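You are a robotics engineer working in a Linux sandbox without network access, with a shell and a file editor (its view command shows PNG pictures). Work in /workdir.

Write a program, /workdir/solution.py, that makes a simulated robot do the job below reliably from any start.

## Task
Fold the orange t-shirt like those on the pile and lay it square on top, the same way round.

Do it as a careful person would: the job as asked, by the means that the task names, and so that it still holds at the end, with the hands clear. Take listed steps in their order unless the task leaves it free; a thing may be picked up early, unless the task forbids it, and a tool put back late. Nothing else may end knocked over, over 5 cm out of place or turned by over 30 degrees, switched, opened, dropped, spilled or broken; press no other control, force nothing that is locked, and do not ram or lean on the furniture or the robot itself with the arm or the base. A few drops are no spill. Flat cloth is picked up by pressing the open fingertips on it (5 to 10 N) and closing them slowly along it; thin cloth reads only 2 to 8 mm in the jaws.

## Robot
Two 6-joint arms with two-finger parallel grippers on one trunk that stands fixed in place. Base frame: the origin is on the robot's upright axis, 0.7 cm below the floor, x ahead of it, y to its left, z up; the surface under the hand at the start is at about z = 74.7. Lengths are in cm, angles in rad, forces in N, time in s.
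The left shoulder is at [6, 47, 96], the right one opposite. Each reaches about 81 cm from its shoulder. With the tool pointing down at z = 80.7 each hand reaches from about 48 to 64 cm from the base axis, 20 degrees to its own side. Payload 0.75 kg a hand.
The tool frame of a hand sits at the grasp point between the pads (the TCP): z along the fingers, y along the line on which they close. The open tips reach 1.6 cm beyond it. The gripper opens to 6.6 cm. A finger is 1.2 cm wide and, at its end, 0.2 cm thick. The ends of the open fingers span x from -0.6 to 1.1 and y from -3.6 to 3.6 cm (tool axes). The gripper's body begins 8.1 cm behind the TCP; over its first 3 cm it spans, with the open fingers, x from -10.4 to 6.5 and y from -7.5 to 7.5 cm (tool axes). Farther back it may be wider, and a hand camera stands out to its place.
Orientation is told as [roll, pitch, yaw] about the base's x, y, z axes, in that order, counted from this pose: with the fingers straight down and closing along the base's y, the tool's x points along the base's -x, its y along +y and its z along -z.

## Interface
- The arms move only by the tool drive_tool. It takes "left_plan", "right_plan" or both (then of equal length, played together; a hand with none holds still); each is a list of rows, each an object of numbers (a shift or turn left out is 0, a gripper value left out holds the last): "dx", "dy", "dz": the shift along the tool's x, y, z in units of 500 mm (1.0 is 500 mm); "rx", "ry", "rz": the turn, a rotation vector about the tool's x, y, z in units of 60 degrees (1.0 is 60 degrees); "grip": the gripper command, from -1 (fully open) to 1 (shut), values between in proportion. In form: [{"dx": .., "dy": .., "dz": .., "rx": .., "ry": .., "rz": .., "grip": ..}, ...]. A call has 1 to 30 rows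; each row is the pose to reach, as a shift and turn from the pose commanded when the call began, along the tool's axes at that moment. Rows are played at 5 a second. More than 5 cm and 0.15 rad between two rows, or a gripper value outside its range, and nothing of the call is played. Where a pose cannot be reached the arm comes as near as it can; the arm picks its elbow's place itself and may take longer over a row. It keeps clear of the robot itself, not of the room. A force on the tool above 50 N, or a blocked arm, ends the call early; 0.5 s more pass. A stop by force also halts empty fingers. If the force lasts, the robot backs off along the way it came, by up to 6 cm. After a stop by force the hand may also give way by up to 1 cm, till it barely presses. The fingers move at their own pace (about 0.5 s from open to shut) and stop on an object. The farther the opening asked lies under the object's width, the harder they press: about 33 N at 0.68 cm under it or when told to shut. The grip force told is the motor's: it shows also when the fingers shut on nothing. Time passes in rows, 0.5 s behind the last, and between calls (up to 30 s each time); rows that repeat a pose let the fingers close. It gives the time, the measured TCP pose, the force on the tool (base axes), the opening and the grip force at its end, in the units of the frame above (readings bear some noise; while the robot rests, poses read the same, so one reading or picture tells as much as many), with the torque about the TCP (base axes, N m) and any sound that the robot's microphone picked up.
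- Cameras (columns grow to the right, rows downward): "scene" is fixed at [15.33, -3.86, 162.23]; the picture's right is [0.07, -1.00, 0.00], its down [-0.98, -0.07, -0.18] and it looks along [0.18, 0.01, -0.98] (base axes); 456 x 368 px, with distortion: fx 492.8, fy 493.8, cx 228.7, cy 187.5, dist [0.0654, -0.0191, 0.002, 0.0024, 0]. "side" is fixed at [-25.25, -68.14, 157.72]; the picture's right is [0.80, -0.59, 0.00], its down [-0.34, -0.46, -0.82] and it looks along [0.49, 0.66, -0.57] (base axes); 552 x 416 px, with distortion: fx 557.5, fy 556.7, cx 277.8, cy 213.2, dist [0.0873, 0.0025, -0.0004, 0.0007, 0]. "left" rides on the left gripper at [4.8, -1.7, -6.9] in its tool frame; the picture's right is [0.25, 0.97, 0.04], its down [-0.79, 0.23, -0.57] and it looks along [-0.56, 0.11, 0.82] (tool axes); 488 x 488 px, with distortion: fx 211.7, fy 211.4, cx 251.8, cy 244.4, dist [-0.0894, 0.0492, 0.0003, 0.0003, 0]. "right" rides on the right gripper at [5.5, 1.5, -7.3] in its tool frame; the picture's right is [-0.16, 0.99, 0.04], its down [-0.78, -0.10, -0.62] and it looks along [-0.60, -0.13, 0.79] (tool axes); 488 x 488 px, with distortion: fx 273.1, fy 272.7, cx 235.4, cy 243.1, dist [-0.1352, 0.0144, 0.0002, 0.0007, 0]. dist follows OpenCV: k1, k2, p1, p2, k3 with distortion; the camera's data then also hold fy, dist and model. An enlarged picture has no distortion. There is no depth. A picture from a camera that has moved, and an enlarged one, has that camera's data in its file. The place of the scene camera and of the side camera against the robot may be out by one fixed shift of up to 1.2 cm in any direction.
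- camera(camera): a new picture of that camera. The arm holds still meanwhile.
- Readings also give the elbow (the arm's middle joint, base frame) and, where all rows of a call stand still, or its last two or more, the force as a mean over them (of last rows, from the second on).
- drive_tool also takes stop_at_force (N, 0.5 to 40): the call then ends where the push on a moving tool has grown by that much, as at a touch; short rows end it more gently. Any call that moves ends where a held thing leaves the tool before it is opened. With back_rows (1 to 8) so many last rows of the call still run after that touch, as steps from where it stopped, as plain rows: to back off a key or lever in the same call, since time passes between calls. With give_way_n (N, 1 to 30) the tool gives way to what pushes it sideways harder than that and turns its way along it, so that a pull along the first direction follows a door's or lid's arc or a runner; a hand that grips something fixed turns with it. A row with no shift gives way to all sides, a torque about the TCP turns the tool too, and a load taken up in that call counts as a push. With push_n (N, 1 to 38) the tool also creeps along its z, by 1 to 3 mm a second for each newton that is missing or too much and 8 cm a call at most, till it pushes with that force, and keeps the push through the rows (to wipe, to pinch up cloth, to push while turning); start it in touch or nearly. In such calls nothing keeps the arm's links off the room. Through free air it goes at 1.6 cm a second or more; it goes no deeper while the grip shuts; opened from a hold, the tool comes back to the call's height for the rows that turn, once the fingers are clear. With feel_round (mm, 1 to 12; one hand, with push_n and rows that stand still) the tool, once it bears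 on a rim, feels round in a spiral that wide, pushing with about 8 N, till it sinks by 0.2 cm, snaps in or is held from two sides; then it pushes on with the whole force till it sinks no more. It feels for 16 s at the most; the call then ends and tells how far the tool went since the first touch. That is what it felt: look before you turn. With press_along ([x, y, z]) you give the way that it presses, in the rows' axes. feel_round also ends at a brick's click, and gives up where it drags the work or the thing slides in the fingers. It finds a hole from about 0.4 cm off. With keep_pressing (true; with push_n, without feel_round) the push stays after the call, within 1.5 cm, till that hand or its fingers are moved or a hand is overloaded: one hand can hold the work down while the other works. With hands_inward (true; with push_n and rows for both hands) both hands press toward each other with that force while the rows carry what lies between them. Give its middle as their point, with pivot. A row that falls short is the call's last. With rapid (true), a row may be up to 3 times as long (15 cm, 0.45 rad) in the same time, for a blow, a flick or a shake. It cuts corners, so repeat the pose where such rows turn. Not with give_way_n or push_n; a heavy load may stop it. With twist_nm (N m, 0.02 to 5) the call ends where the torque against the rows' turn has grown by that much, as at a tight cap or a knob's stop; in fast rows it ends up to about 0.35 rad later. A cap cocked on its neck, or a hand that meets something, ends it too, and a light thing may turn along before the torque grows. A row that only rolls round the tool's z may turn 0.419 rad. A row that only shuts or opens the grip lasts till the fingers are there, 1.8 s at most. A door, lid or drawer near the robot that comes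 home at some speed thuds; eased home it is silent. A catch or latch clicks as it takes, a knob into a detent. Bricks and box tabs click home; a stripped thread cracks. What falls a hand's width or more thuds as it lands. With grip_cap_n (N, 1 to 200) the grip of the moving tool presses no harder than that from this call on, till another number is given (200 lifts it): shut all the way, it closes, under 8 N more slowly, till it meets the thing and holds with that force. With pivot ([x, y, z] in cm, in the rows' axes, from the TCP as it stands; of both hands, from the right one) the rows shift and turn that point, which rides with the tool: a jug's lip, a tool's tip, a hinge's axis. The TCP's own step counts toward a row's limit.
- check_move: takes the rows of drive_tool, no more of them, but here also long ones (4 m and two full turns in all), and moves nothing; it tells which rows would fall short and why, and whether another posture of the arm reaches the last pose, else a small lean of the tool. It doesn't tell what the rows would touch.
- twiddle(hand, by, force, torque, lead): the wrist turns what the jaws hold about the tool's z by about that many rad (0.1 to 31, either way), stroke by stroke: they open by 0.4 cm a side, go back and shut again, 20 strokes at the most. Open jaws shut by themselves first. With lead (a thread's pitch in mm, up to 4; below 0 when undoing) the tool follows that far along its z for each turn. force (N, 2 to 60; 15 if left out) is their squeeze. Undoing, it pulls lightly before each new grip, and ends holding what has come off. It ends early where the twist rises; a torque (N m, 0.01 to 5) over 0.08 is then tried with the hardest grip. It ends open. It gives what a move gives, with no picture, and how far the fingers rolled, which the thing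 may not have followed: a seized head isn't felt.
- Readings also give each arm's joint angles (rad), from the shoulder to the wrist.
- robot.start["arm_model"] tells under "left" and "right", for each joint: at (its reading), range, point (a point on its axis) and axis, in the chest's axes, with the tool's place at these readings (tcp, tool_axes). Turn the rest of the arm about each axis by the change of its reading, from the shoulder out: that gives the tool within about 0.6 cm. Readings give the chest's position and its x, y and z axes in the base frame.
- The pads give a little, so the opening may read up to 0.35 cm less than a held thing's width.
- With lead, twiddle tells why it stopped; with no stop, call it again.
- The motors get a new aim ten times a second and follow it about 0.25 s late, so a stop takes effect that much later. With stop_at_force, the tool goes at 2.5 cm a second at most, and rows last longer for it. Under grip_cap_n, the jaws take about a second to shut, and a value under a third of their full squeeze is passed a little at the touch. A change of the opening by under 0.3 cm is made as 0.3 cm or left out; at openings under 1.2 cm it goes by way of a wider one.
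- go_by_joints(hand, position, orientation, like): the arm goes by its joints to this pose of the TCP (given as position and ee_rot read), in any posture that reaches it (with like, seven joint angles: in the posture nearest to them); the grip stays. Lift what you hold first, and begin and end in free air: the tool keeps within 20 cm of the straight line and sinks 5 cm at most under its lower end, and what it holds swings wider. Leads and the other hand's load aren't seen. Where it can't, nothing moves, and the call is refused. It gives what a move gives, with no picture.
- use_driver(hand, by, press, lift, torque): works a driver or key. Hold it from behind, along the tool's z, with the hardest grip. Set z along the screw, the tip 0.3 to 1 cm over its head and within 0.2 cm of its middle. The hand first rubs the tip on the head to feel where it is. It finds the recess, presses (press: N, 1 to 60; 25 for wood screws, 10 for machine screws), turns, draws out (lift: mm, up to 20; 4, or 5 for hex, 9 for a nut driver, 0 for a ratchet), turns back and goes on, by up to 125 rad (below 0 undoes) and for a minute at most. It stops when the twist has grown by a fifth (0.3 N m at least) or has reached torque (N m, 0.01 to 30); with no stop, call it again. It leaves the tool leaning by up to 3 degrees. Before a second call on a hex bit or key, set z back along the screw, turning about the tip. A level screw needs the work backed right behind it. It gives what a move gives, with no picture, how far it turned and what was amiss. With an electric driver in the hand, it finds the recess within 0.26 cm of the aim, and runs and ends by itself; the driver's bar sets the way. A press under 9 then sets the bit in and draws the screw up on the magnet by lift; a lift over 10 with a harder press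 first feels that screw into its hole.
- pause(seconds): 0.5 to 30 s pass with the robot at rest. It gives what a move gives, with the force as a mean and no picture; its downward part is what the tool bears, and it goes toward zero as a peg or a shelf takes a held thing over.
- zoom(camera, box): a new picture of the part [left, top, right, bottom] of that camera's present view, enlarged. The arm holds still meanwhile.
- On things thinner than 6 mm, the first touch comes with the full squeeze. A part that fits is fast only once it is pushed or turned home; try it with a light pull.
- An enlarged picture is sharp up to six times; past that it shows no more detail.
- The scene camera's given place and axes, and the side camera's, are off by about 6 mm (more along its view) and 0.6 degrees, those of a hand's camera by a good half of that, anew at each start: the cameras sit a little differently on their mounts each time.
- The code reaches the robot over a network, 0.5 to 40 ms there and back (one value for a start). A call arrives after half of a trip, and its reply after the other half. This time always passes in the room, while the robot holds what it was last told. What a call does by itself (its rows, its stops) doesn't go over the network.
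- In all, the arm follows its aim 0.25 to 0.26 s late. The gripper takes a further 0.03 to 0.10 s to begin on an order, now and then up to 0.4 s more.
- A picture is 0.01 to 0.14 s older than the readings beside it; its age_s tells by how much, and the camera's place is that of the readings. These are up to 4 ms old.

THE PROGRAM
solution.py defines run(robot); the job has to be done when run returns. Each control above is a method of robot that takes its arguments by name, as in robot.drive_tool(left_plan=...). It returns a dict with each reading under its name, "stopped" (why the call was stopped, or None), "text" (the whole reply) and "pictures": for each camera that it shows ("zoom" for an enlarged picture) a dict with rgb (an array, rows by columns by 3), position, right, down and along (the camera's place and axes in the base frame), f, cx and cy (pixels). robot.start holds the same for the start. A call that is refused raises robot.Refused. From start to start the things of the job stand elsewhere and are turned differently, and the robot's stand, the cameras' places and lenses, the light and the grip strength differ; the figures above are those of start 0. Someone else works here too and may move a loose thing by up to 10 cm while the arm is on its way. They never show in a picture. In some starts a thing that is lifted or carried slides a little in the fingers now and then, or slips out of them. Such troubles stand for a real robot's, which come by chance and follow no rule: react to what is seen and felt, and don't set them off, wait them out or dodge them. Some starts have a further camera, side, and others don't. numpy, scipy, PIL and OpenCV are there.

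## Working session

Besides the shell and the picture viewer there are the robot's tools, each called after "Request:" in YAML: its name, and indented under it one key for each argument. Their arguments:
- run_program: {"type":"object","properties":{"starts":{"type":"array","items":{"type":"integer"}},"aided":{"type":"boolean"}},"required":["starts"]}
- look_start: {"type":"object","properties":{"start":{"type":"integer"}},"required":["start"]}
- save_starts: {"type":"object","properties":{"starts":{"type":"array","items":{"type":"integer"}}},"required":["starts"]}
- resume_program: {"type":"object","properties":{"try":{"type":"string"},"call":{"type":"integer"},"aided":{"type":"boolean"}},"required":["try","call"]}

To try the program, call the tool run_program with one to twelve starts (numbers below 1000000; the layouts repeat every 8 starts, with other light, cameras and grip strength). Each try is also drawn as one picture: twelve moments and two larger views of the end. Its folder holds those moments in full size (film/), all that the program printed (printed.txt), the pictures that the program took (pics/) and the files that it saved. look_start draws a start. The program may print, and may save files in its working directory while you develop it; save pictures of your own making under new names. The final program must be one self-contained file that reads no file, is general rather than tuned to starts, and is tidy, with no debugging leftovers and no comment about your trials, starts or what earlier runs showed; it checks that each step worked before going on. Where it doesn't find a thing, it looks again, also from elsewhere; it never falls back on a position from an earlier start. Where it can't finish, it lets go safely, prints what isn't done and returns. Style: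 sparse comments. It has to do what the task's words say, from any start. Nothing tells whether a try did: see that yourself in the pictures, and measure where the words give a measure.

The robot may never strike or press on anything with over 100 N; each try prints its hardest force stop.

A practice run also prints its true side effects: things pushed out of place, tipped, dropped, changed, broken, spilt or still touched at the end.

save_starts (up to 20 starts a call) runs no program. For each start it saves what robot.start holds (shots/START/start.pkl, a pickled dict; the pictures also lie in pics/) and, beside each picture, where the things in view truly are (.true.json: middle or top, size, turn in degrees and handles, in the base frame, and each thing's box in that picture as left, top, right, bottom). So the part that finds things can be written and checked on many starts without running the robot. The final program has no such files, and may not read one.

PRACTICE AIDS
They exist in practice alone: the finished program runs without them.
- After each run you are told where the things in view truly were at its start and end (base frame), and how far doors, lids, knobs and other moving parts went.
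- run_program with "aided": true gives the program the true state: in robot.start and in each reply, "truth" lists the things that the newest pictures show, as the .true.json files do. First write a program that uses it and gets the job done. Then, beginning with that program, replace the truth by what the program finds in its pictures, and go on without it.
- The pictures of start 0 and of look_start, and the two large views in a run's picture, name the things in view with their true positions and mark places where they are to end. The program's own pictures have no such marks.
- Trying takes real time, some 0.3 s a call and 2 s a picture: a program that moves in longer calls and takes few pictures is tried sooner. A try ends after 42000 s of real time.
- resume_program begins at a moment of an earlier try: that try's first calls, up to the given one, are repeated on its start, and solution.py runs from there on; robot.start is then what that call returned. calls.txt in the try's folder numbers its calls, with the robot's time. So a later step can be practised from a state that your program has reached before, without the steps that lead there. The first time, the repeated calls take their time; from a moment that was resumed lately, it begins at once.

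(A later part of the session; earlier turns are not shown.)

```bash
cd /workdir/dev; cat job.py fold.py
```

```text
STATIONS = ((34, 21, 119, -.035), (37.5, 20, 120, .15), (41, 19, 120, .34))
PILE_STATIONS = ((44, 44, 120, .3), (36, 46, 119, 0))
SEARCH_STATIONS = ((54, 36, 118, .45), (48, 13, 116, .4))
FOLDED = Block((0, 0), 0, 21.5, 19.5, 5.6)
THIN = .1
BITE = 3.9
import os, re; VAR = int(np.random.default_rng().integers(1000)); log('VAR', VAR, os.getcwd())  #D


class Failed(Exception):
    """The job cannot be finished."""


class Setback(Exception):
    """A step did not work; the shirt has to be looked at anew."""


class Missed(Setback):
    """A pinch caught nothing; the shirt still lies as it did."""


def expect(condition, trouble, kind=Setback):
    if not condition:
        raise kind(trouble)


class Bench:
    """Looking at the table, and the ways in which the hands handle cloth on it."""

    def __init__(self, robot):
        self.robot, self.rig = robot, Rig(robot)
        self.hands = self.left, self.right = self.rig.hands
        self.pile, self.covered, self.misses = None, False, []
        self.count = 0; self.truth = {}  #D

    def tiles(self, camera):
        rows, columns = self.robot.start['pictures'][camera]['rgb'].shape[:2]
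        w, h = columns // 2 + 6, rows // 2 + 6
        boxes = [[u, v, u + w, v + h] for v in ((0, rows - h) if camera == 'scene' else (0,)) for u in (0, columns - w)]
        replies = [self.robot.zoom(camera=camera, box=box) for box in boxes]
        self.truth.update({(t['name'], round(t['top_z']) if 'folded' in t['name'] else 0): t for r in replies for t in r.get('truth') or []})  #D
        return [reply['pictures']['zoom'] for reply in replies]

    def park(self, hands):
        routes = {}
        for hand in hands:
            raised, home = at(hand.pos, max(hand.pos[2], 100)), np.array([30, 45 * hand.side, 112])
            routes[hand] = [(raised, hand.unrolled), ((raised + home) / 2, upright(hand.outward(raised))), (home, DOWN, OPEN)]
        if not self.rig.move(routes):
            for hand in hands:
                hand.pos, hand.rot = routes[hand][-1][:2]
        for hand in hands:
            self.rig.settle(hand)

    def shoot(self, further):
        self.truth = {}  #D
        self.park(self.hands)
        views = [View(self.tiles('scene'))]
        for station in STATIONS + further:
            x, y, z, tilt = station
            hands = [self.right] if station in PILE_STATIONS else self.hands
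            self.rig.move({h: [((x, y * h.side, z), upright(0, tilt))] for h in hands}, rest=1)
            views += [View(self.tiles(h.name), (h.seen_pos, h.seen_rot)) for h in hands]
        return views

    def survey(self):
        """Line the cameras up, find the table by sight and touch, and find the pile."""
        self.known = views = self.shoot(PILE_STATIONS)
        z, links = register(views, [], 74.7, 2)
        self.table = find_table(views, np.concatenate([pairs[:, 0] for _, _, pairs in links]))
        self.top = polygon(self.table)
        for view in views:
            view.classify(z, self.top)
        self.z = self.touch(views, z)
        log('table z %.2f stereo %.2f' % (self.z, z), self.table.round(0).tolist())  #D
        self.rig.floor = self.z - .6
        links = register(views, [], self.z, .1, rough=False)[1]
        log('links', [sum(len(p) for a, b, p in links if v in (a, b)) for v in views])  #D
        sight = self.interpret(views, 'survey')
        self.home = self.pile.pose
        return sight

    def touch(self, views, z):
        room = ndimage.distance_transform_edt(self.top & ~np.any([v.cloth for v in views], 0)) / SCALE
        hand = self.left
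        spot = GRID.reshape(-1, 2)[np.argmax(np.minimum(room, 10) - .3 * abs(distance(GRID, hand.shoulder[:2]) - 46) - 9 * (GRID[..., 0] < 32))]
        self.rig.move({hand: [(at(spot, z + 20), DOWN), (at(spot, z + TIP + 4), DOWN)]})
        for _ in range(4):
            self.rig.move({hand: [(at(spot, z + TIP - 5), DOWN)]}, step=.5, stop_at_force=6)
            height = hand.seen_pos[2]
            self.rig.move({hand: [(hand.pos - .4 * UP, DOWN)]})
            if hand.seen_pos[2] > height - .25:
                self.rig.move({hand: [(at(spot, z + 20), DOWN)]})
                return height - TIP
        raise Failed('the table was not felt')

    def look(self, tag, further=()):
        views = self.shoot(further)
        for view, known in zip(views, self.known):
            view.error = known.error
        register(views[len(self.known):], self.known, self.z, .01)
        return self.interpret(views, tag)

    def glance(self, tag):
        """A look with the fixed camera alone, while the hands stay where they are."""
        view = View(self.tiles('scene'))
        view.error = self.known[0].error
        view.classify(self.z, self.top)
        sight = Sight([view], self.z, self.top, self.pile)
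        self.dump(sight, tag)  #D
        return sight

    def interpret(self, views, tag):
        for view in views:
            view.classify(self.z, self.top)
        pile = follow_block(views, self.z, self.pile) if self.covered else find_block(views, self.z, FOLDED, self.pile and self.pile.centre)
        if pile and (not self.pile or self.pile.guessed or distance(pile.centre, self.pile.centre) > 1.5 or len(views) >= len(self.known)):
            self.pile = pile
            log('pile', pile.centre, round(np.degrees(pile.angle)), np.array([pile.length, pile.width, pile.height]))  #D
        sight = Sight(views, self.z, self.top, self.pile)
        missing = 'pile' if not self.pile or self.pile.guessed else 'shirt' if sight.area < 100 and not self.covered else None
        if self.pile: self.dump(sight, tag)  #D
        if missing and len(views) <= len(self.known):
            return self.look(tag, PILE_STATIONS + SEARCH_STATIONS)
        expect(not missing, f'the {missing} was not found', Failed)
        return sight

    def dump(self, sight, tag):  #D
        self.count += 1; V = sight.views  #D
        self.tee = self.truth.get(('orange t-shirt', 0)); t = self.tee or {}  #D
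        log('LOOK', self.count, tag, 'area %.0f' % sight.area, t.get('own_corners'), t.get('neck'), t.get('lies_open'), 'real %.0f' % (time.time() - T0))  #D
        slabs = sorted((t for t in self.truth.values() if 'folded' in t['name']), key=lambda t: -t['top_z']); log(' slabs', [t['centre'][:2] for t in slabs])  #D
        if self.covered and slabs and t: P = Pose(*slabs[0]['centre'][:2], self.pile.angle); log(' true', P.local(np.array(t['corners'])[:, :2]).round(1).tolist(), 'pile', P.local(np.array(slabs[0]['corners'])[:, :2]).round(1).tolist(), 'neck', P.local(t['neck'][:2]), 'thick %.1f' % (t['top_z'] - slabs[0]['top_z']))  #D
        pack = [([{k: (cv2.imencode('.jpg', v, [cv2.IMWRITE_JPEG_QUALITY, 96])[1] if k == 'rgb' else v) for k, v in tile.items()} for tile in v.tiles], v.tool, v.error) for v in V]  #D
        pickle.dump(dict(views=pack, z=self.z, table=self.table, pile=self.pile.__dict__, truth=list(self.truth.values()), mask=np.packbits(sight.mask)), open('look%02d_%s.pkl' % (self.count, tag), 'wb'))  #D
        W = [v.seen * (1 / (1 + (distance(GRID, v.origin[:2]) / (v.origin[2] - self.z) * 3) ** 2)) ** 4 * (v.rgb.max(2) > 40) for v in V]  #D
        im = (sum(v.rgb * w[..., None] for v, w in zip(V, W)) / np.maximum(sum(W), 1e-12)[..., None]).clip(0, 255).astype('u1')  #D
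        cv2.imwrite('look%02d_%s.jpg' % (self.count, tag), im[..., ::-1])  #D

    def snap(self, tag, camera, point, size):  #D
        r_ = self.robot.camera(camera=camera); c = r_['pictures'][camera]; d = np.asarray(point) - c['position']; w = d @ c['along']  #D
        u, v, r = c['cx'] + c['f'] * (d @ c['right']) / w, c['cy'] + c['f'] * (d @ c['down']) / w, min(c['f'] * size / 2 / abs(w), 180)  #D
        u, v = np.clip(u, r, c['rgb'].shape[1] - r), np.clip(v, r, c['rgb'].shape[0] - r)  #D
        im = self.robot.zoom(camera=camera, box=[int(u - r), int(v - r), int(u + r), int(v + r)])['pictures']['zoom']['rgb']  #D
        t = next((t for t in r_.get('truth') or [] if 'own_corners' in t), None); t and log(' snap', tag, t['own_corners'], t['neck'], [h.gap for h in self.hands])  #D
        self.count += 1; cv2.imwrite('snap%02d_%s.jpg' % (self.count, tag), (im if camera in ('scene', 'side') else im[::-1, ::-1])[..., ::-1])  #D

    def watch(self, hand, eye, target):  #D
        d = np.subtract(target, eye); far = distance(hand.pos, eye) > 1  #D
        if far: self.rig.move({hand: [(at(eye, 104), upright(heading(d), .3), OPEN), (eye, upright(heading(d), np.pi / 2 + np.arcsin(unit(d)[2]) - .1))]})  #D

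    def peek(self, tag, always=False):  #D
        if always:  #D
            c = (self.left.fingertips + self.right.fingertips) / 2  #D
            self.snap(tag, 'scene', at(c, (c[2] + self.z) / 2), 40)  #D
            for h in self.hands: self.snap(tag, h.name, h.fingertips, 16)  #D
        elif tag in ('hung', 'lifted', 'above', 'half', 'lain'):  #D
            c = (self.left.fingertips + self.right.fingertips) / 2  #D
            self.snap(tag, 'side' if 'side' in self.robot.start['pictures'] else 'scene', at(c, (c[2] + self.z) / 2), 60 if tag in ('hung', 'taut') else 44)  #D

    def near_edge(self, *ys):
        return np.interp(ys, self.table[[0, 3], 1], self.table[[0, 3], 0]).max()

    @property
    def hem_line(self):
        return max(self.near_edge(-14, 14) + 1.5, 26.5)

    @property
    def pile_edge(self):
        return self.pile.corners()[:, 1].max()

    def carry(self, *stages, **options):
        """Move hands that hold cloth through stages, each of which has a pose for every hand."""
        expect(self.rig.move({h: [stage[h] for stage in stages] for h in stages[0]}, **options), 'an arm could not follow')
        self.check_hold(stages[0])

    def check_hold(self, hands, kind=Setback):
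        expect(all(THIN < h.gap < 2.5 for h in hands), 'a hand has no hold of the cloth', kind)

    def pinch_rot(self, hand, spot, way):
        """If reach allows, the sweeping finger touches first and the arm has room to press."""
        for lean, depth in ((.08, 2), (0, 0)):
            rot = hand.pinching([at(xy, self.z - depth) for xy in (spot, spot - 2.6 * way)], way, lean)
            if rot is not None:
                return rot

    def pinch(self, grips, gap=4.6, rots=None, tries=2):
        """grips: for each hand the spot where its fingers are to meet, and the way in which one of them sweeps there."""
        rots, sweeps, above = dict(rots or {}), {}, {}
        for hand, (spot, way) in grips.items():
            rot = rots.setdefault(hand, self.pinch_rot(hand, spot, way))
            log('pinch', hand.name, spot, round(np.degrees(heading(way))), None if rot is None else np.degrees(Rot.from_matrix(rot @ DOWN.T).as_euler('xyz')).round())  #D
            expect(rot is not None, 'the cloth is out of reach')
            sweeps[hand] = gap / 2 * at(rot[:2, 1] * (1 if rot[:2, 1] @ way > 0 else -1), -abs(rot[2, 1]))
            above[hand] = at(spot, self.z) - sweeps[hand] - (TIP + .9) * rot[:, 2]

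        # Coming from behind takes up the joints' friction before the sweep begins.
        behind = {h: above[h] - 2 * unit(at(sweeps[h], 0)) for h in grips}
        routes = {h: [(behind[h] + 14 * UP, rots[h], opening(gap)), (behind[h] + 3.3 * UP, rots[h])] for h in grips}
        self.misses += [spot for spot, _ in grips.values()]
        expect(self.rig.move(routes, rest=1), 'an arm could not get to the cloth')
        self.rig.steer({h: (above[h], rots[h]) for h in grips})
        self.press([{h: (h.pos + t * sweeps[h], h.rot, opening((1 - t) * gap)) for h in grips} for t in (0, 0, *np.linspace(0, 1, 7), 1)], 6)
        empty = {h: (spot + 1.6 * way, way) for h, (spot, way) in grips.items() if h.gap <= THIN}
        self.misses[-len(grips):] = [grips[h][0] for h in empty]
        if empty and tries > 1:
            self.let_go(empty)
            self.pinch(empty, gap, rots, tries - 1)
        self.check_hold(grips, Missed)

    def press(self, rows, force):
        before = {h: h.seen_pos - h.pos for h in rows[0]}
        if self.rig.play(rows, push_n=force):
            for hand in before:
                hand.pos = hand.pos + hand.rot[:, 2] * (.2 - (hand.lag + before[hand]) @ hand.rot[:, 2])
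                hand.adrift = True

    def stroke(self, hand, rows, force):
        """Set the fingertips down and keep them pressed through these rows."""
        pos, rot, grip = rows[0]
        expect(self.rig.move({hand: [(pos + 12 * UP, rot, grip), (pos + 3.5 * UP, rot)]}, rest=1), 'an arm could not get to the cloth')
        self.rig.steer({hand: (pos + .5 * UP, rot)})
        offset = hand.pos - pos - min(.3 * force, 1.2) * UP
        path = [{hand: (hand.pos, hand.rot, hand.grip)}]
        for pos, rot, grip in rows[:1] * 2 + rows:
            path += between(path[-1], {hand: (pos + offset, hand.reaching(pos + offset, rot, .3), grip)}, 4.9, .148)
        self.press(path[:30], force)

    def lift_off(self, hands):
        self.rig.move({h: [(h.pos - at(h.lag, -3), None), (h.pos - at(h.lag, -12), None)] for h in hands}, step=2)

    def slide(self, hand, poses, height, force):
        """Slide folded cloth with the open fingertips, pressed on it and led through these poses."""
        farthest = max(poses, key=lambda p: distance(p.origin, hand.shoulder[:2]))
        yaw = hand.outward(farthest.origin) - farthest.angle
        stages = [{hand: (at(p.origin, self.z + height + TIP), upright(yaw + p.angle), OPEN)} for p in poses]
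        rows = stages[:1] + [row for a, b in zip(stages, stages[1:]) for row in between(a, b, 2, .12)]
        self.stroke(hand, [row[hand] for row in rows], force)
        self.lift_off([hand])

    def let_go(self, hands, gap=4.5):
        self.rig.move({h: [(None, None, opening(gap)), (None, None), (h.pos + 10 * UP, None)] for h in hands})

    def release(self):
        """Open both hands, after setting down what they still carry, away from the pile."""
        holder = next((h for h in self.hands if h.grip > .9 and h.gap > THIN and h.seen_pos[2] > self.z + (5 if self.covered else 16)), None)
        others = [h for h in self.hands if h is not holder]
        self.let_go(others, JAWS)
        self.park(others)
        if holder:
            spot = (42, 26) if holder is self.left else (38, 11)
            rot = upright(holder.outward(spot))
            self.rig.move({holder: [(at(holder.pos, self.z + 45), holder.unrolled), (at(spot, self.z + 45), rot), (at(spot, self.z + 9), rot)]})
            self.let_go([holder], JAWS)
            self.park([holder])
TAPER = 1.2
SLACK = 10.2


class Folder(Spreader):
    """Folding the open shirt: both sides in, then the hem up to the collar."""

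    def fold_over(self, hands, creases, targets, heights, way, rots):
        """Carry the pinched edges over their creases to the targets, and wipe them flat there."""
        for share, rounds in ((1, 2), (.35, 1), (0, 1)):
            spots, levels = targets + share * (creases - targets), heights + share * (.85 * distance(creases, targets) + .3)
            self.rig.steer({h: h.touching(at(xy, self.z + level), rot) for h, xy, level, rot in zip(hands, spots, levels, rots)}, rounds, step=2)
            self.check_hold(hands)
            log('over', [(h.fingertips - at(xy, self.z)).round(1).tolist() for h, xy in zip(hands, spots)])  #D
        self.peek('over')  #D
        wipes = [min(5, 1.4 * (73.5 - distance(xy, h.shoulder[:2]))) for h, xy in zip(hands, targets)]
        self.rig.move({h: [(h.pos + at(.3 * way, 0), rot, opening(2.5)), (h.pos + at(wipe * way, .6), rot)]
                       for h, rot, wipe in zip(hands, rots, wipes)}, step=.9)
        self.peek('wiped')  #D
        self.rig.move({h: [(h.pos + 10 * UP, rot)] for h, rot in zip(hands, rots)})

    @property
    def fold_line(self):
        return (self.pile.width + FOLDED.width) / 4 - .75

    def fold_sleeve(self, hand, sight, pose, height):
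        """Fold a side in by its sleeve, taken as near to the shoulder as the hand can carry it over."""
        way, line = -hand.side * pose.axes[1], self.fold_line
        places = np.arange(-12.5, -19, -.5)
        edges = abs(sight.sides_at(pose, places)[:, self.hands.index(hand)])
        for place, edge in zip(places, edges):
            flap = min(edge - 3.2, 20.5) - line
            spot, crease, target = (pose.world([[place - .6 * i, hand.side * (line + (1 - i) * flap)]]) for i in range(3))
            if edge > edges.max() - 3 and distance(target[0], hand.shoulder[:2]) < 71.5:
                break
        log('sleeve', hand.side, pose.local(spot), line, target)  #D
        self.pinch({hand: (spot[0], way)}, gap=5)

        # The more cloth the jaws have gathered, the shorter is the flap.
        target += (np.clip(18 * (.28 - hand.gap), -2.5, 2) + .25 * (9.3 - flap)) * way
        self.fold_over([hand], crease, target, height, way, [upright(2 * pose.angle - hand.yaw, .5)])
        self.park([hand])

    def fold_corners(self, pose):
        """With the sleeves folded in, let the hem corners follow."""
        sight, line = self.look('half'), self.fold_line - TAPER
        edges = abs(sight.sides_at(pose, range(-19, -5)))
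        log('half', edges.T[:, ::2].round(1).tolist(), line + TAPER)  #D
        expect(abs(np.median(edges, 0) - self.fold_line).max() < 2.2, 'a sleeve is not folded in')
        ring, hem = pose.local(outline(sight.mask)), sight.ends_at(pose, (7, -7), -35)[:, 1]
        for hand, end in zip(self.hands, hem):
            way = -hand.side * pose.axes[1]
            tip = ring[np.argmax(ring @ [-.8, hand.side])] * [1, hand.side]
            if tip[1] < line + 3:
                continue
            held = tip + [1.9, -2.8]
            spot, target = (pose.world([[a, hand.side * c]]) for a, c in (held, (end + 2.8, 2 * line - held[1])))
            log('corner', hand.side, pose.local(spot), pose.local(target))  #D
            self.pinch({hand: (spot[0], way)})
            self.fold_over([hand], (spot + target) / 2, target, 1.9, way, [turn(.45 * hand.side * at(pose.axes[0], 0)) @ upright(pose.angle)])
            self.park([hand])

    def draw_nearer(self, pose, held, ends, rots, strip):
        """Draw the strip by its raised hem till the hands reach the ends, and into view if need be; gives its new pose."""
        def raised(draw):
            return {h: h.touching(at(spot, self.z + 22), rots[h]) for h, spot in zip(self.hands, pose.world(held + [SLACK - draw, 0]))}

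        def in_view(draw):
            return sample(self.known[0].seen * 1., pose.world([[1 - draw, 7], [1 - draw, -7]])).min() > .5
        shoulders = [h.shoulder[:2] for h in self.hands]
        draws = [d for d in np.arange(5, 12.5, .5) if distance(pose.world(ends - [d, 0]), shoulders).max() < 69.3] or [13]
        self.carry(raised(2), step=2.5)
        self.rig.steer(raised(next((d for d in draws if in_view(d - 1.5)), draws[0])), step=2)
        self.check_hold(self.hands)
        drawn = np.mean([p[0] - pose.local(h.fingertips[:2])[0] for h, p in zip(self.hands, held)]) + SLACK
        n0 = self.tee.get('neck', 0) if self.tee else 0  #D
        sight, short = self.glance('drawn'), 0
        collar = np.median(sight.ends_at(pose, range(-7, 8), -drawn - 6)[:, 0]) + .65
        if in_view(-collar) and abs(collar + drawn) < 4:
            short = collar + drawn
        chest = np.arange(-11, -4)
        moves = sight.sides_at(pose, chest + short - drawn) - strip.sides_at(pose, chest)
        moves = moves[abs(moves[:, 0] - moves[:, 1]) < .7]
        log('drawn', drawn, 'true', self.tee and pose.local(n0[:2]) - pose.local(self.tee['neck'][:2]), 'seen', collar, 'short', short, 'moves', moves.mean(1))  #D
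        return pose.shifted(max(short, 1.5 * short) - drawn, np.median(moves) if len(moves) > 2 else 0)

    def fold_hem(self, pose):
        sight = self.look('strip')
        places = np.arange(-43, -5)
        slope, offset = np.polyfit(places[9:] + 20, sight.sides_at(pose, places[9:]).mean(1), 1)
        pose = pose.shifted(-20, offset, .6 * slope)
        pose = pose.shifted(sight.ends_at(pose, np.arange(-7, 8), 0)[:, 0].reshape(3, 5).max(1)[::2].mean())
        edges = sight.sides_at(pose, places)
        widths = edges[:, 0] - edges[:, 1]
        span = max(widths[1:5].mean() - 4.6, 9.6)
        across = edges[1:5].mean() + span * APART
        hems = np.array([np.percentile(sight.ends_at(pose, c + np.arange(-2, 2.1, .5), -30)[:, 1], 30) for c in across])
        log('strip', pose.origin, np.degrees(pose.angle), 'widths', widths[::3], 'middles', edges.mean(1)[::3], 'hems', hems)  #D
        expect(-3.8 < widths[-18:].mean() - self.pile.width < 1.8 and widths.max() < self.pile.width + 2.5 and widths[2:].min() > 13,
               'the sides are not folded to width')
        held, way = np.column_stack([hems + 4.8, across]), pose.axes[0]
        held[:, 0] += np.maximum(0, self.near_edge(-6, 6) + 6.5 - pose.world(held)[:, 0])

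        # The hands stand back to back; they lean, if the robot's front lets them, so that the outer fingers scrape up every layer.
        lean = np.clip((pose.world(held)[:, 0].min() - 29.1) / 10, -.25, .12)
        rots = {h: upright(pose.angle + 1.45 * h.side, -.22) for h in self.hands}
        self.pinch({h: (spot, way) for h, spot in zip(self.hands, pose.world(held))}, 6.2,
                   {h: turn(-lean * at(pose.axes[1], 0)) @ rot for h, rot in rots.items()})
        self.peek('hem')  #D
        held[:, 1] += APART
        ends = np.column_stack([hems.min() + .6 - held[:, 0], held[:, 1] - across.mean() + edges[-18:].mean()])
        pose = self.draw_nearer(pose, held, ends, rots, sight)
        self.fold_over(self.hands, pose.world((held + ends) / 2), pose.world(ends), (3.4, 3.4), way, rots.values())
        return pose
```

View /workdir/m.png

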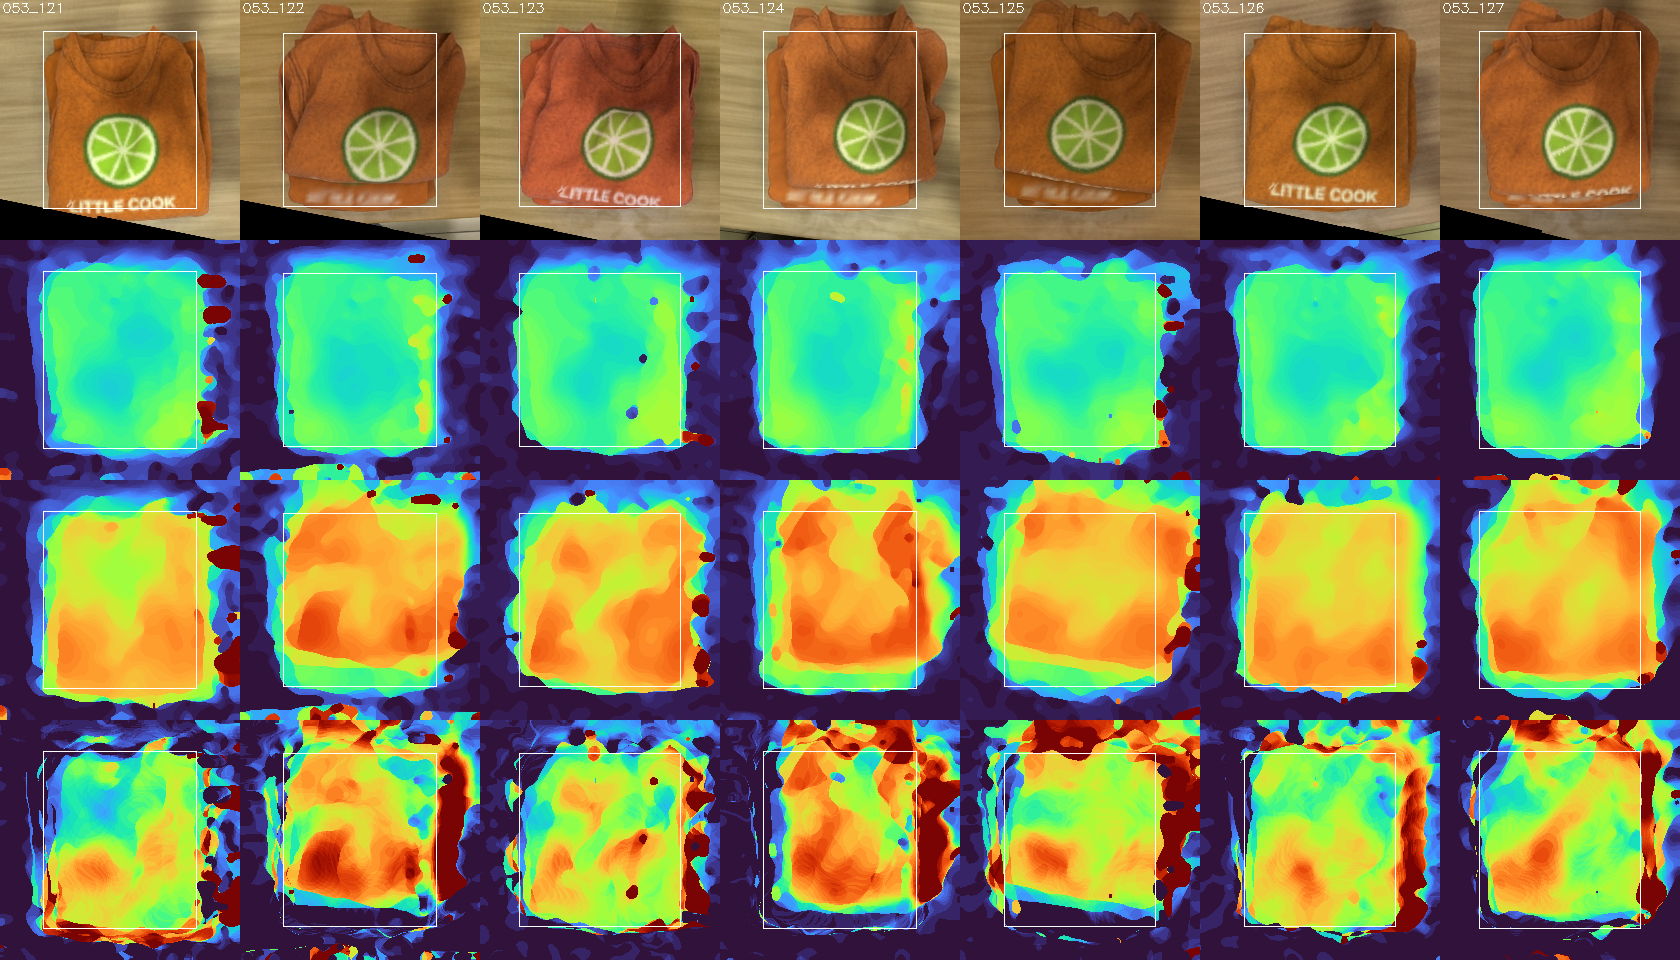

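```bash
cd /workdir/dev; for s in 121 122 123 124 125 126 127; do echo == $s; grep -E "^packet|^held|^span|MISPL| true|CHECK| snap (lain|left)" ../runs/053_start$s/log.txt | tail -14 | cut -c1-260; done
```

```text
== 121
 snap lain [[48.5, -14.7, 82.3], [46.1, -16.9, 81.5], [40.1, -17.5, 79.8], [39.6, -12.3, 80.0]] [47.0, -14.9, 84.4] [0.65, 0.53]
 snap lain [[48.5, -14.7, 82.3], [46.1, -16.9, 81.5], [40.1, -17.5, 79.8], [39.6, -12.3, 80.0]] [47.0, -14.9, 84.4] [0.65, 0.53]
 true [[-11.9, -10.8], [7.8, -7.2], [8.3, 7.6], [-11.9, 9.5]] pile [[-8.9, -9.5], [8.7, -9.4], [11.6, 8.7], [-8.9, 8.9]] neck [6.14 1.99] thick 5.6
MISPLACED lime [-4.16 -0.1 ] sides [11.17 -8.25] [ 11.23 -10.79] bounds [ 1.42 -0.97] [False  True]
 snap left [[49.5, -16.0, 81.2], [47.1, -17.8, 81.0], [40.6, -18.0, 79.8], [40.0, -12.7, 80.1]] [50.3, -15.7, 82.8] [2.96, 0.53]
 snap left [[49.5, -16.0, 81.2], [47.1, -17.8, 81.0], [40.6, -18.0, 79.8], [40.0, -12.7, 80.1]] [50.3, -15.7, 82.8] [2.96, 0.53]
 snap left [[49.5, -16.0, 81.2], [47.1, -17.8, 81.0], [40.6, -18.0, 79.8], [40.0, -12.7, 80.1]] [50.3, -15.7, 82.8] [2.96, 0.53]
 snap left [[49.1, -15.9, 81.1], [47.0, -17.7, 80.6], [40.5, -17.9, 79.8], [40.0, -12.7, 79.8]] [49.7, -15.6, 82.6] [0.0, 2.98]
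 snap left [[49.1, -15.9, 81.1], [47.0, -17.7, 80.6], [40.5, -17.9, 79.8], [40.0, -12.7, 79.8]] [49.7, -15.6, 82.6] [0.0, 2.98]
 snap left [[49.1, -15.9, 81.1], [47.0, -17.7, 80.6], [40.5, -17.9, 79.8], [40.0, -12.7, 79.8]] [49.7, -15.6, 82.6] [0.0, 2.98]
 true [[-11.9, -11.1], [9.4, -9.7], [10.5, 6.7], [-11.6, 9.3]] pile [[-9.1, -9.6], [8.8, -9.5], [11.5, 8.9], [-8.9, 8.8]] neck [9.17 1.08] thick 3.0
CHECK [-0.16 -0.33] [0.92 1.38] [-3.92 -0.27] [1.65 4.5  0.21]
 true [[-11.9, -11.1], [9.4, -9.7], [10.5, 6.7], [-11.6, 9.3]] pile [[-9.1, -9.6], [8.8, -9.5], [11.5, 8.9], [-8.9, 8.8]] neck [9.17 1.08] thick 3.0
 true [[-12.6, 32.5], [-8.5, 19.0], [5.1, 25.9], [-0.1, 39.8]] pile [[-9.2, -9.4], [8.9, -9.5], [11.5, 8.9], [-9.0, 8.8]] neck [ 1.73 29.16] thick 4.2
== 122
 snap lain [[51.7, -12.5, 84.8], [49.3, -23.6, 83.3], [40.3, -12.8, 81.5], [35.3, -8.3, 79.8]] [47.2, -20.4, 85.5] [0.56, 0.72]
 snap lain [[51.7, -12.5, 84.8], [49.3, -23.6, 83.3], [40.3, -12.8, 81.5], [35.3, -8.3, 79.8]] [47.2, -20.4, 85.5] [0.56, 0.72]
 true [[-7.0, -9.3], [8.6, -10.7], [10.9, 8.6], [-8.4, 9.7]] pile [[-8.9, -9.2], [8.8, -9.8], [11.7, 8.3], [-9.4, 9.2]] neck [ 6.93 -3.52] thick 7.2
MISPLACED lime [-4.79 -1.01] sides [10.3  nan] [11.23   nan] bounds [0.84  nan] [ True False]
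 snap left [[54.4, -16.4, 79.6], [50.5, -26.5, 82.6], [41.7, -14.5, 80.9], [36.5, -9.1, 80.3]] [50.3, -22.6, 83.3] [3.02, 0.68]
 snap left [[54.4, -16.4, 79.6], [50.5, -26.5, 82.6], [41.7, -14.5, 80.9], [36.5, -9.1, 80.3]] [50.3, -22.6, 83.3] [3.02, 0.68]
 snap left [[54.4, -16.4, 79.6], [50.5, -26.5, 82.6], [41.7, -14.5, 80.9], [36.5, -9.1, 80.3]] [50.3, -22.6, 83.3] [3.02, 0.68]
 snap left [[54.6, -16.4, 79.5], [51.0, -27.3, 80.2], [41.9, -14.4, 80.1], [36.6, -8.8, 80.1]] [51.5, -23.5, 80.4] [0.0, 3.02]
 snap left [[54.6, -16.4, 79.5], [51.0, -27.3, 80.2], [41.9, -14.4, 80.1], [36.6, -8.8, 80.1]] [51.5, -23.5, 80.4] [0.0, 3.02]
 snap left [[54.6, -16.4, 79.5], [51.0, -27.3, 80.2], [41.9, -14.4, 80.1], [36.6, -8.8, 80.1]] [51.5, -23.5, 80.4] [0.0, 3.02]
 true [[-6.9, -9.9], [10.4, -13.0], [14.9, 5.3], [-6.0, 9.6]] pile [[-9.0, -9.2], [8.9, -9.8], [11.8, 8.3], [-9.4, 9.3]] neck [11.38 -6.25] thick 3.8
CHECK [3.23 0.34] [-0.02  3.26] [-3.46 -2.46] [1.95 5.85 0.26]
 true [[-4.4, -11.3], [13.1, -10.2], [13.2, 8.6], [-8.1, 7.9]] pile [[-6.6, -11.1], [10.9, -7.4], [9.5, 10.9], [-11.4, 6.9]] neck [12.52 -3.41] thick 3.8
 true [[-13.1, 22.2], [3.5, 23.7], [1.4, 36.3], [-12.5, 35.5]] pile [[-9.1, -9.0], [11.3, -7.1], [11.8, 8.2], [-9.4, 9.4]] neck [ 0.74 25.13] thick 5.7
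== 123
 snap lain [[46.9, -13.5, 82.7], [46.4, -19.5, 82.9], [41.3, -18.4, 79.5], [38.2, -15.2, 81.2]] [48.1, -17.4, 82.2] [0.65, 0.65]
 snap lain [[46.9, -13.5, 82.7], [46.4, -19.5, 82.9], [41.3, -18.4, 79.5], [38.2, -15.2, 81.2]] [48.1, -17.4, 82.2] [0.65, 0.65]
 true [[-11.1, 9.8], [-10.2, -10.6], [7.0, -9.6], [8.6, 8.3]] pile [[-9.5, 9.2], [-8.8, -9.6], [9.4, -9.5], [11.4, 8.9]] neck [ 7.91 -1.76] thick 5.3
MISPLACED lime [-3.98 -1.1 ] sides [10.34 -8.98] [ 11.13 -10.79] bounds [ 0.38 -0.04] [ True  True]
 snap left [[47.8, -16.4, 80.8], [48.2, -21.6, 82.0], [42.4, -20.2, 79.4], [39.7, -16.9, 80.8]] [50.1, -20.0, 80.7] [2.95, 0.65]
 snap left [[47.8, -16.4, 80.8], [48.2, -21.6, 82.0], [42.4, -20.2, 79.4], [39.7, -16.9, 80.8]] [50.1, -20.0, 80.7] [2.95, 0.65]
 snap left [[47.8, -16.4, 80.8], [48.2, -21.6, 82.0], [42.4, -20.2, 79.4], [39.7, -16.9, 80.8]] [50.1, -20.0, 80.7] [2.95, 0.65]
 snap left [[47.8, -16.6, 80.6], [48.5, -21.9, 81.7], [42.0, -19.8, 80.0], [39.4, -16.7, 81.2]] [50.0, -20.0, 80.4] [0.0, 2.95]
 snap left [[47.8, -16.6, 80.6], [48.5, -21.9, 81.7], [42.0, -19.9, 80.0], [39.4, -16.7, 81.2]] [50.0, -20.0, 80.4] [0.0, 2.95]
 snap left [[47.8, -16.6, 80.6], [48.5, -21.9, 81.7], [42.0, -19.8, 80.0], [39.4, -16.7, 81.2]] [50.0, -20.0, 80.4] [0.0, 2.95]
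 true [[-8.7, 9.8], [-10.4, -10.9], [8.4, -12.1], [11.7, 5.3]] pile [[-9.6, 9.2], [-9.1, -9.5], [9.4, -9.5], [11.4, 8.9]] neck [ 9.84 -4.05] thick 3.2
CHECK [0.29 0.03] [0.11 2.12] [-3.05 -2.23] [2.4  5.1  0.31]
 true [[-8.7, 9.8], [-10.4, -10.9], [8.4, -12.1], [11.7, 5.3]] pile [[-9.6, 9.2], [-9.1, -9.5], [9.4, -9.5], [11.4, 8.9]] neck [ 9.84 -4.05] thick 3.2
 true [[-12.8, 23.1], [2.9, 20.7], [5.5, 33.0], [-10.6, 35.7]] pile [[-9.6, 9.2], [-9.0, -9.5], [9.3, -9.5], [11.4, 8.9]] neck [ 1.39 28.72] thick 3.2
== 124
 snap lain [[46.8, -8.9, 84.1], [49.5, -20.4, 83.5], [31.6, -18.9, 80.9], [35.3, -14.6, 79.2]] [48.2, -16.0, 86.2] [0.7, 0.81]
 snap lain [[46.8, -8.9, 84.1], [49.5, -20.4, 83.5], [31.6, -18.9, 80.9], [35.3, -14.6, 79.2]] [48.2, -16.0, 86.2] [0.7, 0.81]
 true [[-9.9, 7.0], [-7.3, -10.9], [10.6, -8.8], [9.3, 8.8]] pile [[-9.0, 9.6], [-9.3, -9.1], [8.6, -9.8], [12.2, 7.9]] neck [ 8.5  -0.06] thick 7.2
MISPLACED lime [-3.64 -2.81] sides [ 9.21 -9.21] [  9.21 -10.67] bounds [-0.69 -0.77] [False  True]
 snap left [[51.4, -11.9, 80.0], [51.2, -23.7, 81.9], [32.6, -19.7, 81.0], [36.5, -15.9, 78.9]] [52.3, -18.7, 82.3] [3.0, 0.78]
 snap left [[51.4, -11.9, 80.0], [51.2, -23.7, 81.9], [32.6, -19.7, 81.0], [36.5, -15.9, 78.9]] [52.3, -18.7, 82.3] [3.0, 0.78]
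 snap left [[51.4, -11.9, 80.0], [51.2, -23.7, 81.9], [32.6, -19.7, 81.0], [36.5, -15.9, 78.9]] [52.3, -18.7, 82.3] [3.0, 0.78]
 snap left [[51.4, -12.0, 80.0], [51.5, -23.6, 79.7], [32.7, -19.5, 81.1], [36.5, -15.8, 78.9]] [52.8, -18.7, 80.5] [0.0, 3.01]
 snap left [[51.5, -12.0, 80.0], [51.5, -23.6, 79.6], [32.7, -19.5, 81.1], [36.5, -15.8, 78.9]] [52.8, -18.7, 80.5] [0.0, 3.01]
 snap left [[51.5, -12.0, 80.0], [51.6, -23.5, 79.6], [32.7, -19.5, 81.1], [36.5, -15.8, 78.9]] [52.8, -18.7, 80.5] [0.0, 3.01]
 true [[-8.4, 6.1], [-7.0, -11.7], [12.0, -12.1], [14.1, 6.3]] pile [[-9.5, 9.3], [-9.1, -9.4], [9.0, -9.6], [11.9, 8.4]] neck [13.   -2.42] thick 3.3
CHECK [ 2.28 -0.52] [-0.12  3.37] [-2.02 -3.72] [2.55 5.25 0.3 ]
 true [[-8.4, 6.1], [-7.0, -11.7], [12.0, -12.1], [14.1, 6.3]] pile [[-9.5, 9.3], [-9.1, -9.4], [9.0, -9.6], [11.9, 8.4]] neck [13.   -2.42] thick 3.3
 true [[-10.1, 22.1], [5.6, 18.8], [9.1, 31.3], [-5.8, 36.1]] pile [[-9.2, 9.5], [-9.2, -9.1], [8.8, -9.7], [12.1, 8.0]] neck [ 3.84 25.01] thick 4.8
== 125
 snap lain [[50.4, -13.8, 83.2], [51.3, -19.4, 84.9], [38.4, -16.3, 79.4], [35.0, -11.8, 79.9]] [48.3, -17.4, 84.1] [0.5, 0.5]
 snap lain [[50.4, -13.8, 83.2], [51.3, -19.4, 84.9], [38.4, -16.3, 79.4], [35.0, -11.8, 79.9]] [48.3, -17.4, 84.1] [0.5, 0.5]
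 true [[-9.5, 9.9], [-8.7, -10.3], [12.5, -7.8], [10.0, 9.2]] pile [[-9.3, 9.1], [-8.9, -9.5], [9.2, -9.6], [11.5, 8.8]] neck [ 8.21 -0.53] thick 5.4
MISPLACED lime [-4.21 -0.66] sides [11.65 -8.15] [ 11.72 -10.96] bounds [ 1.35 -0.59] [False  True]
 snap left [[54.4, -17.7, 80.1], [53.8, -23.7, 81.4], [40.3, -17.0, 79.5], [37.4, -11.8, 79.6]] [51.7, -20.9, 81.4] [2.98, 0.5]
 snap left [[54.4, -17.7, 80.2], [53.8, -23.6, 81.4], [40.3, -17.0, 79.4], [37.4, -11.8, 79.6]] [51.7, -20.9, 81.4] [2.98, 0.5]
 snap left [[54.4, -17.7, 80.1], [53.9, -23.6, 81.4], [40.3, -17.0, 79.5], [37.4, -11.8, 79.6]] [51.7, -20.9, 81.4] [2.98, 0.5]
 snap left [[54.7, -18.2, 80.0], [54.2, -23.9, 79.5], [40.3, -17.5, 79.7], [37.6, -12.1, 79.4]] [52.0, -21.1, 81.3] [0.0, 3.01]
 snap left [[54.6, -18.2, 80.0], [54.2, -23.9, 79.4], [40.3, -17.5, 79.7], [37.6, -12.1, 79.4]] [52.0, -21.1, 81.3] [0.0, 3.01]
 snap left [[54.6, -18.2, 80.0], [54.2, -23.9, 79.4], [40.3, -17.5, 79.7], [37.6, -12.1, 79.4]] [52.0, -21.1, 81.2] [0.0, 3.01]
 true [[-10.6, -9.5], [10.3, -13.1], [15.8, 1.4], [-5.4, 10.2]] pile [[-8.2, 9.9], [-10.6, -8.6], [8.1, -10.4], [12.7, 7.9]] neck [10.46 -6.22] thick 3.4
CHECK [3.3  1.45] [-0.83  4.18] [-2.01 -0.87] [2.1  4.95 0.21]
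 true [[-10.6, -9.5], [10.3, -13.1], [15.8, 1.4], [-5.4, 10.2]] pile [[-8.2, 9.9], [-10.6, -8.6], [8.1, -10.4], [12.7, 7.9]] neck [10.46 -6.22] thick 3.4
 true [[-8.6, 21.5], [3.5, 19.2], [8.2, 34.5], [-6.4, 35.9]] pile [[-8.2, 9.9], [-10.2, -8.6], [8.1, -10.5], [12.7, 7.7]] neck [ 6.58 23.78] thick 4.6
== 126
 snap lain [[49.8, -13.5, 81.8], [47.4, -18.7, 81.2], [40.1, -23.1, 79.2], [32.7, -13.0, 79.4]] [48.7, -16.6, 82.8] [0.5, 0.67]
 snap lain [[49.8, -13.5, 81.8], [47.4, -18.7, 81.2], [40.1, -23.1, 79.2], [32.7, -13.0, 79.4]] [48.7, -16.6, 82.8] [0.5, 0.67]
 true [[-10.8, -10.6], [7.8, -9.9], [9.4, 8.8], [-11.7, 9.6]] pile [[-11.4, -6.6], [8.7, -9.8], [11.9, 8.4], [-9.1, 9.5]] neck [ 8.41 -0.05] thick 4.9
MISPLACED lime [-4.09 -0.59] sides [ 9.62 -8.28] [ 10.29 -10.75] bounds [ 0.   -0.46] [ True  True]
 snap left [[51.7, -16.1, 80.2], [49.1, -20.8, 80.4], [40.9, -24.3, 79.1], [34.1, -13.7, 79.1]] [51.3, -18.9, 80.5] [3.0, 0.65]
 snap left [[51.7, -16.1, 80.2], [49.1, -20.8, 80.4], [40.9, -24.3, 79.1], [34.1, -13.7, 79.1]] [51.3, -18.9, 80.5] [3.0, 0.65]
 snap left [[51.7, -16.1, 80.2], [49.1, -20.8, 80.4], [40.9, -24.3, 79.1], [34.1, -13.7, 79.1]] [51.3, -18.9, 80.5] [3.0, 0.65]
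 snap left [[51.8, -16.2, 80.1], [49.2, -20.9, 80.3], [40.7, -24.1, 79.4], [34.3, -13.5, 79.2]] [51.6, -19.1, 80.2] [0.0, 2.96]
 snap left [[51.8, -16.2, 80.2], [49.2, -20.9, 80.3], [40.7, -24.1, 79.4], [34.3, -13.5, 79.2]] [51.6, -19.1, 80.3] [0.0, 2.96]
 snap left [[51.8, -16.2, 80.2], [49.2, -20.9, 80.3], [40.7, -24.1, 79.4], [34.3, -13.5, 79.2]] [51.6, -19.1, 80.3] [0.0, 2.96]
 true [[-10.9, -10.7], [10.0, -12.2], [13.0, 6.3], [-9.7, 9.7]] pile [[-11.6, -6.5], [8.8, -9.9], [12.0, 8.3], [-9.4, 9.4]] neck [11.31 -2.34] thick 2.9
CHECK [ 1.81 -0.09] [0.45 1.99] [-2.52 -1.39] [2.25 4.8  0.13]
 true [[-10.9, -10.7], [10.0, -12.2], [13.0, 6.3], [-9.7, 9.7]] pile [[-11.6, -6.5], [8.8, -9.9], [12.0, 8.3], [-9.4, 9.4]] neck [11.31 -2.34] thick 2.9
 true [[-11.9, 33.7], [-11.1, 17.9], [4.9, 19.0], [2.0, 37.5]] pile [[-11.7, -6.4], [8.8, -9.9], [12.0, 8.3], [-9.2, 9.4]] neck [ 5.66 27.96] thick 4.5
== 127
 snap lain [[48.2, -13.4, 83.8], [50.0, -19.8, 80.7], [34.4, -14.7, 79.3], [37.2, -14.4, 78.1]] [47.0, -15.2, 84.0] [0.49, 0.61]
 snap lain [[48.2, -13.4, 83.8], [50.0, -19.8, 80.7], [34.4, -14.7, 79.3], [37.2, -14.4, 78.1]] [47.0, -15.2, 84.0] [0.49, 0.61]
 true [[-11.1, 8.3], [-8.6, -11.3], [11.1, -9.0], [9.9, 8.0]] pile [[-9.8, 9.2], [-8.9, -9.4], [9.4, -9.6], [11.6, 8.6]] neck [7.19 1.1 ] thick 6.4
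MISPLACED lime [-4.18 -1.36] sides [10.59 -8.41] [ 10.59 -10.55] bounds [ 0.59 -0.55] [False  True]
 snap left [[52.7, -16.5, 81.4], [51.9, -23.0, 79.8], [36.1, -15.8, 79.2], [38.4, -15.7, 78.2]] [51.1, -17.6, 82.3] [2.96, 0.59]
 snap left [[52.7, -16.5, 81.4], [51.9, -23.0, 79.8], [36.1, -15.8, 79.2], [38.4, -15.7, 78.2]] [51.1, -17.6, 82.3] [2.96, 0.59]
 snap left [[52.7, -16.5, 81.4], [51.9, -23.0, 79.8], [36.1, -15.8, 79.2], [38.4, -15.7, 78.2]] [51.1, -17.6, 82.3] [2.96, 0.59]
 snap left [[52.5, -16.5, 81.4], [52.3, -22.5, 79.2], [36.1, -15.6, 79.1], [38.4, -15.6, 78.1]] [51.2, -17.5, 81.6] [0.0, 2.99]
 snap left [[52.5, -16.5, 81.4], [52.3, -22.5, 79.2], [36.1, -15.6, 79.1], [38.4, -15.6, 78.1]] [51.2, -17.5, 81.6] [0.0, 2.99]
 snap left [[52.5, -16.5, 81.4], [52.3, -22.5, 79.2], [36.1, -15.6, 79.1], [38.4, -15.6, 78.1]] [51.2, -17.5, 81.6] [0.0, 2.99]
 true [[-9.2, 8.0], [-8.6, -11.7], [12.3, -10.6], [13.9, 5.3]] pile [[-10.0, 9.2], [-8.9, -9.6], [9.5, -9.6], [11.7, 8.8]] neck [11.52 -1.14] thick 4.1
CHECK [3.57 0.27] [-0.36  2.28] [-2.79 -2.28] [1.95 4.8  0.17]
 true [[-9.2, 8.0], [-8.6, -11.7], [12.3, -10.6], [13.9, 5.3]] pile [[-10.0, 9.2], [-8.9, -9.6], [9.5, -9.6], [11.7, 8.8]] neck [11.52 -1.14] thick 4.1
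 true [[-11.8, 30.5], [-11.8, 22.5], [5.5, 19.8], [4.0, 35.4]] pile [[-9.9, 9.1], [-8.9, -9.4], [9.5, -9.6], [11.6, 8.8]] neck [ 3.7  27.86] thick 5.5
```

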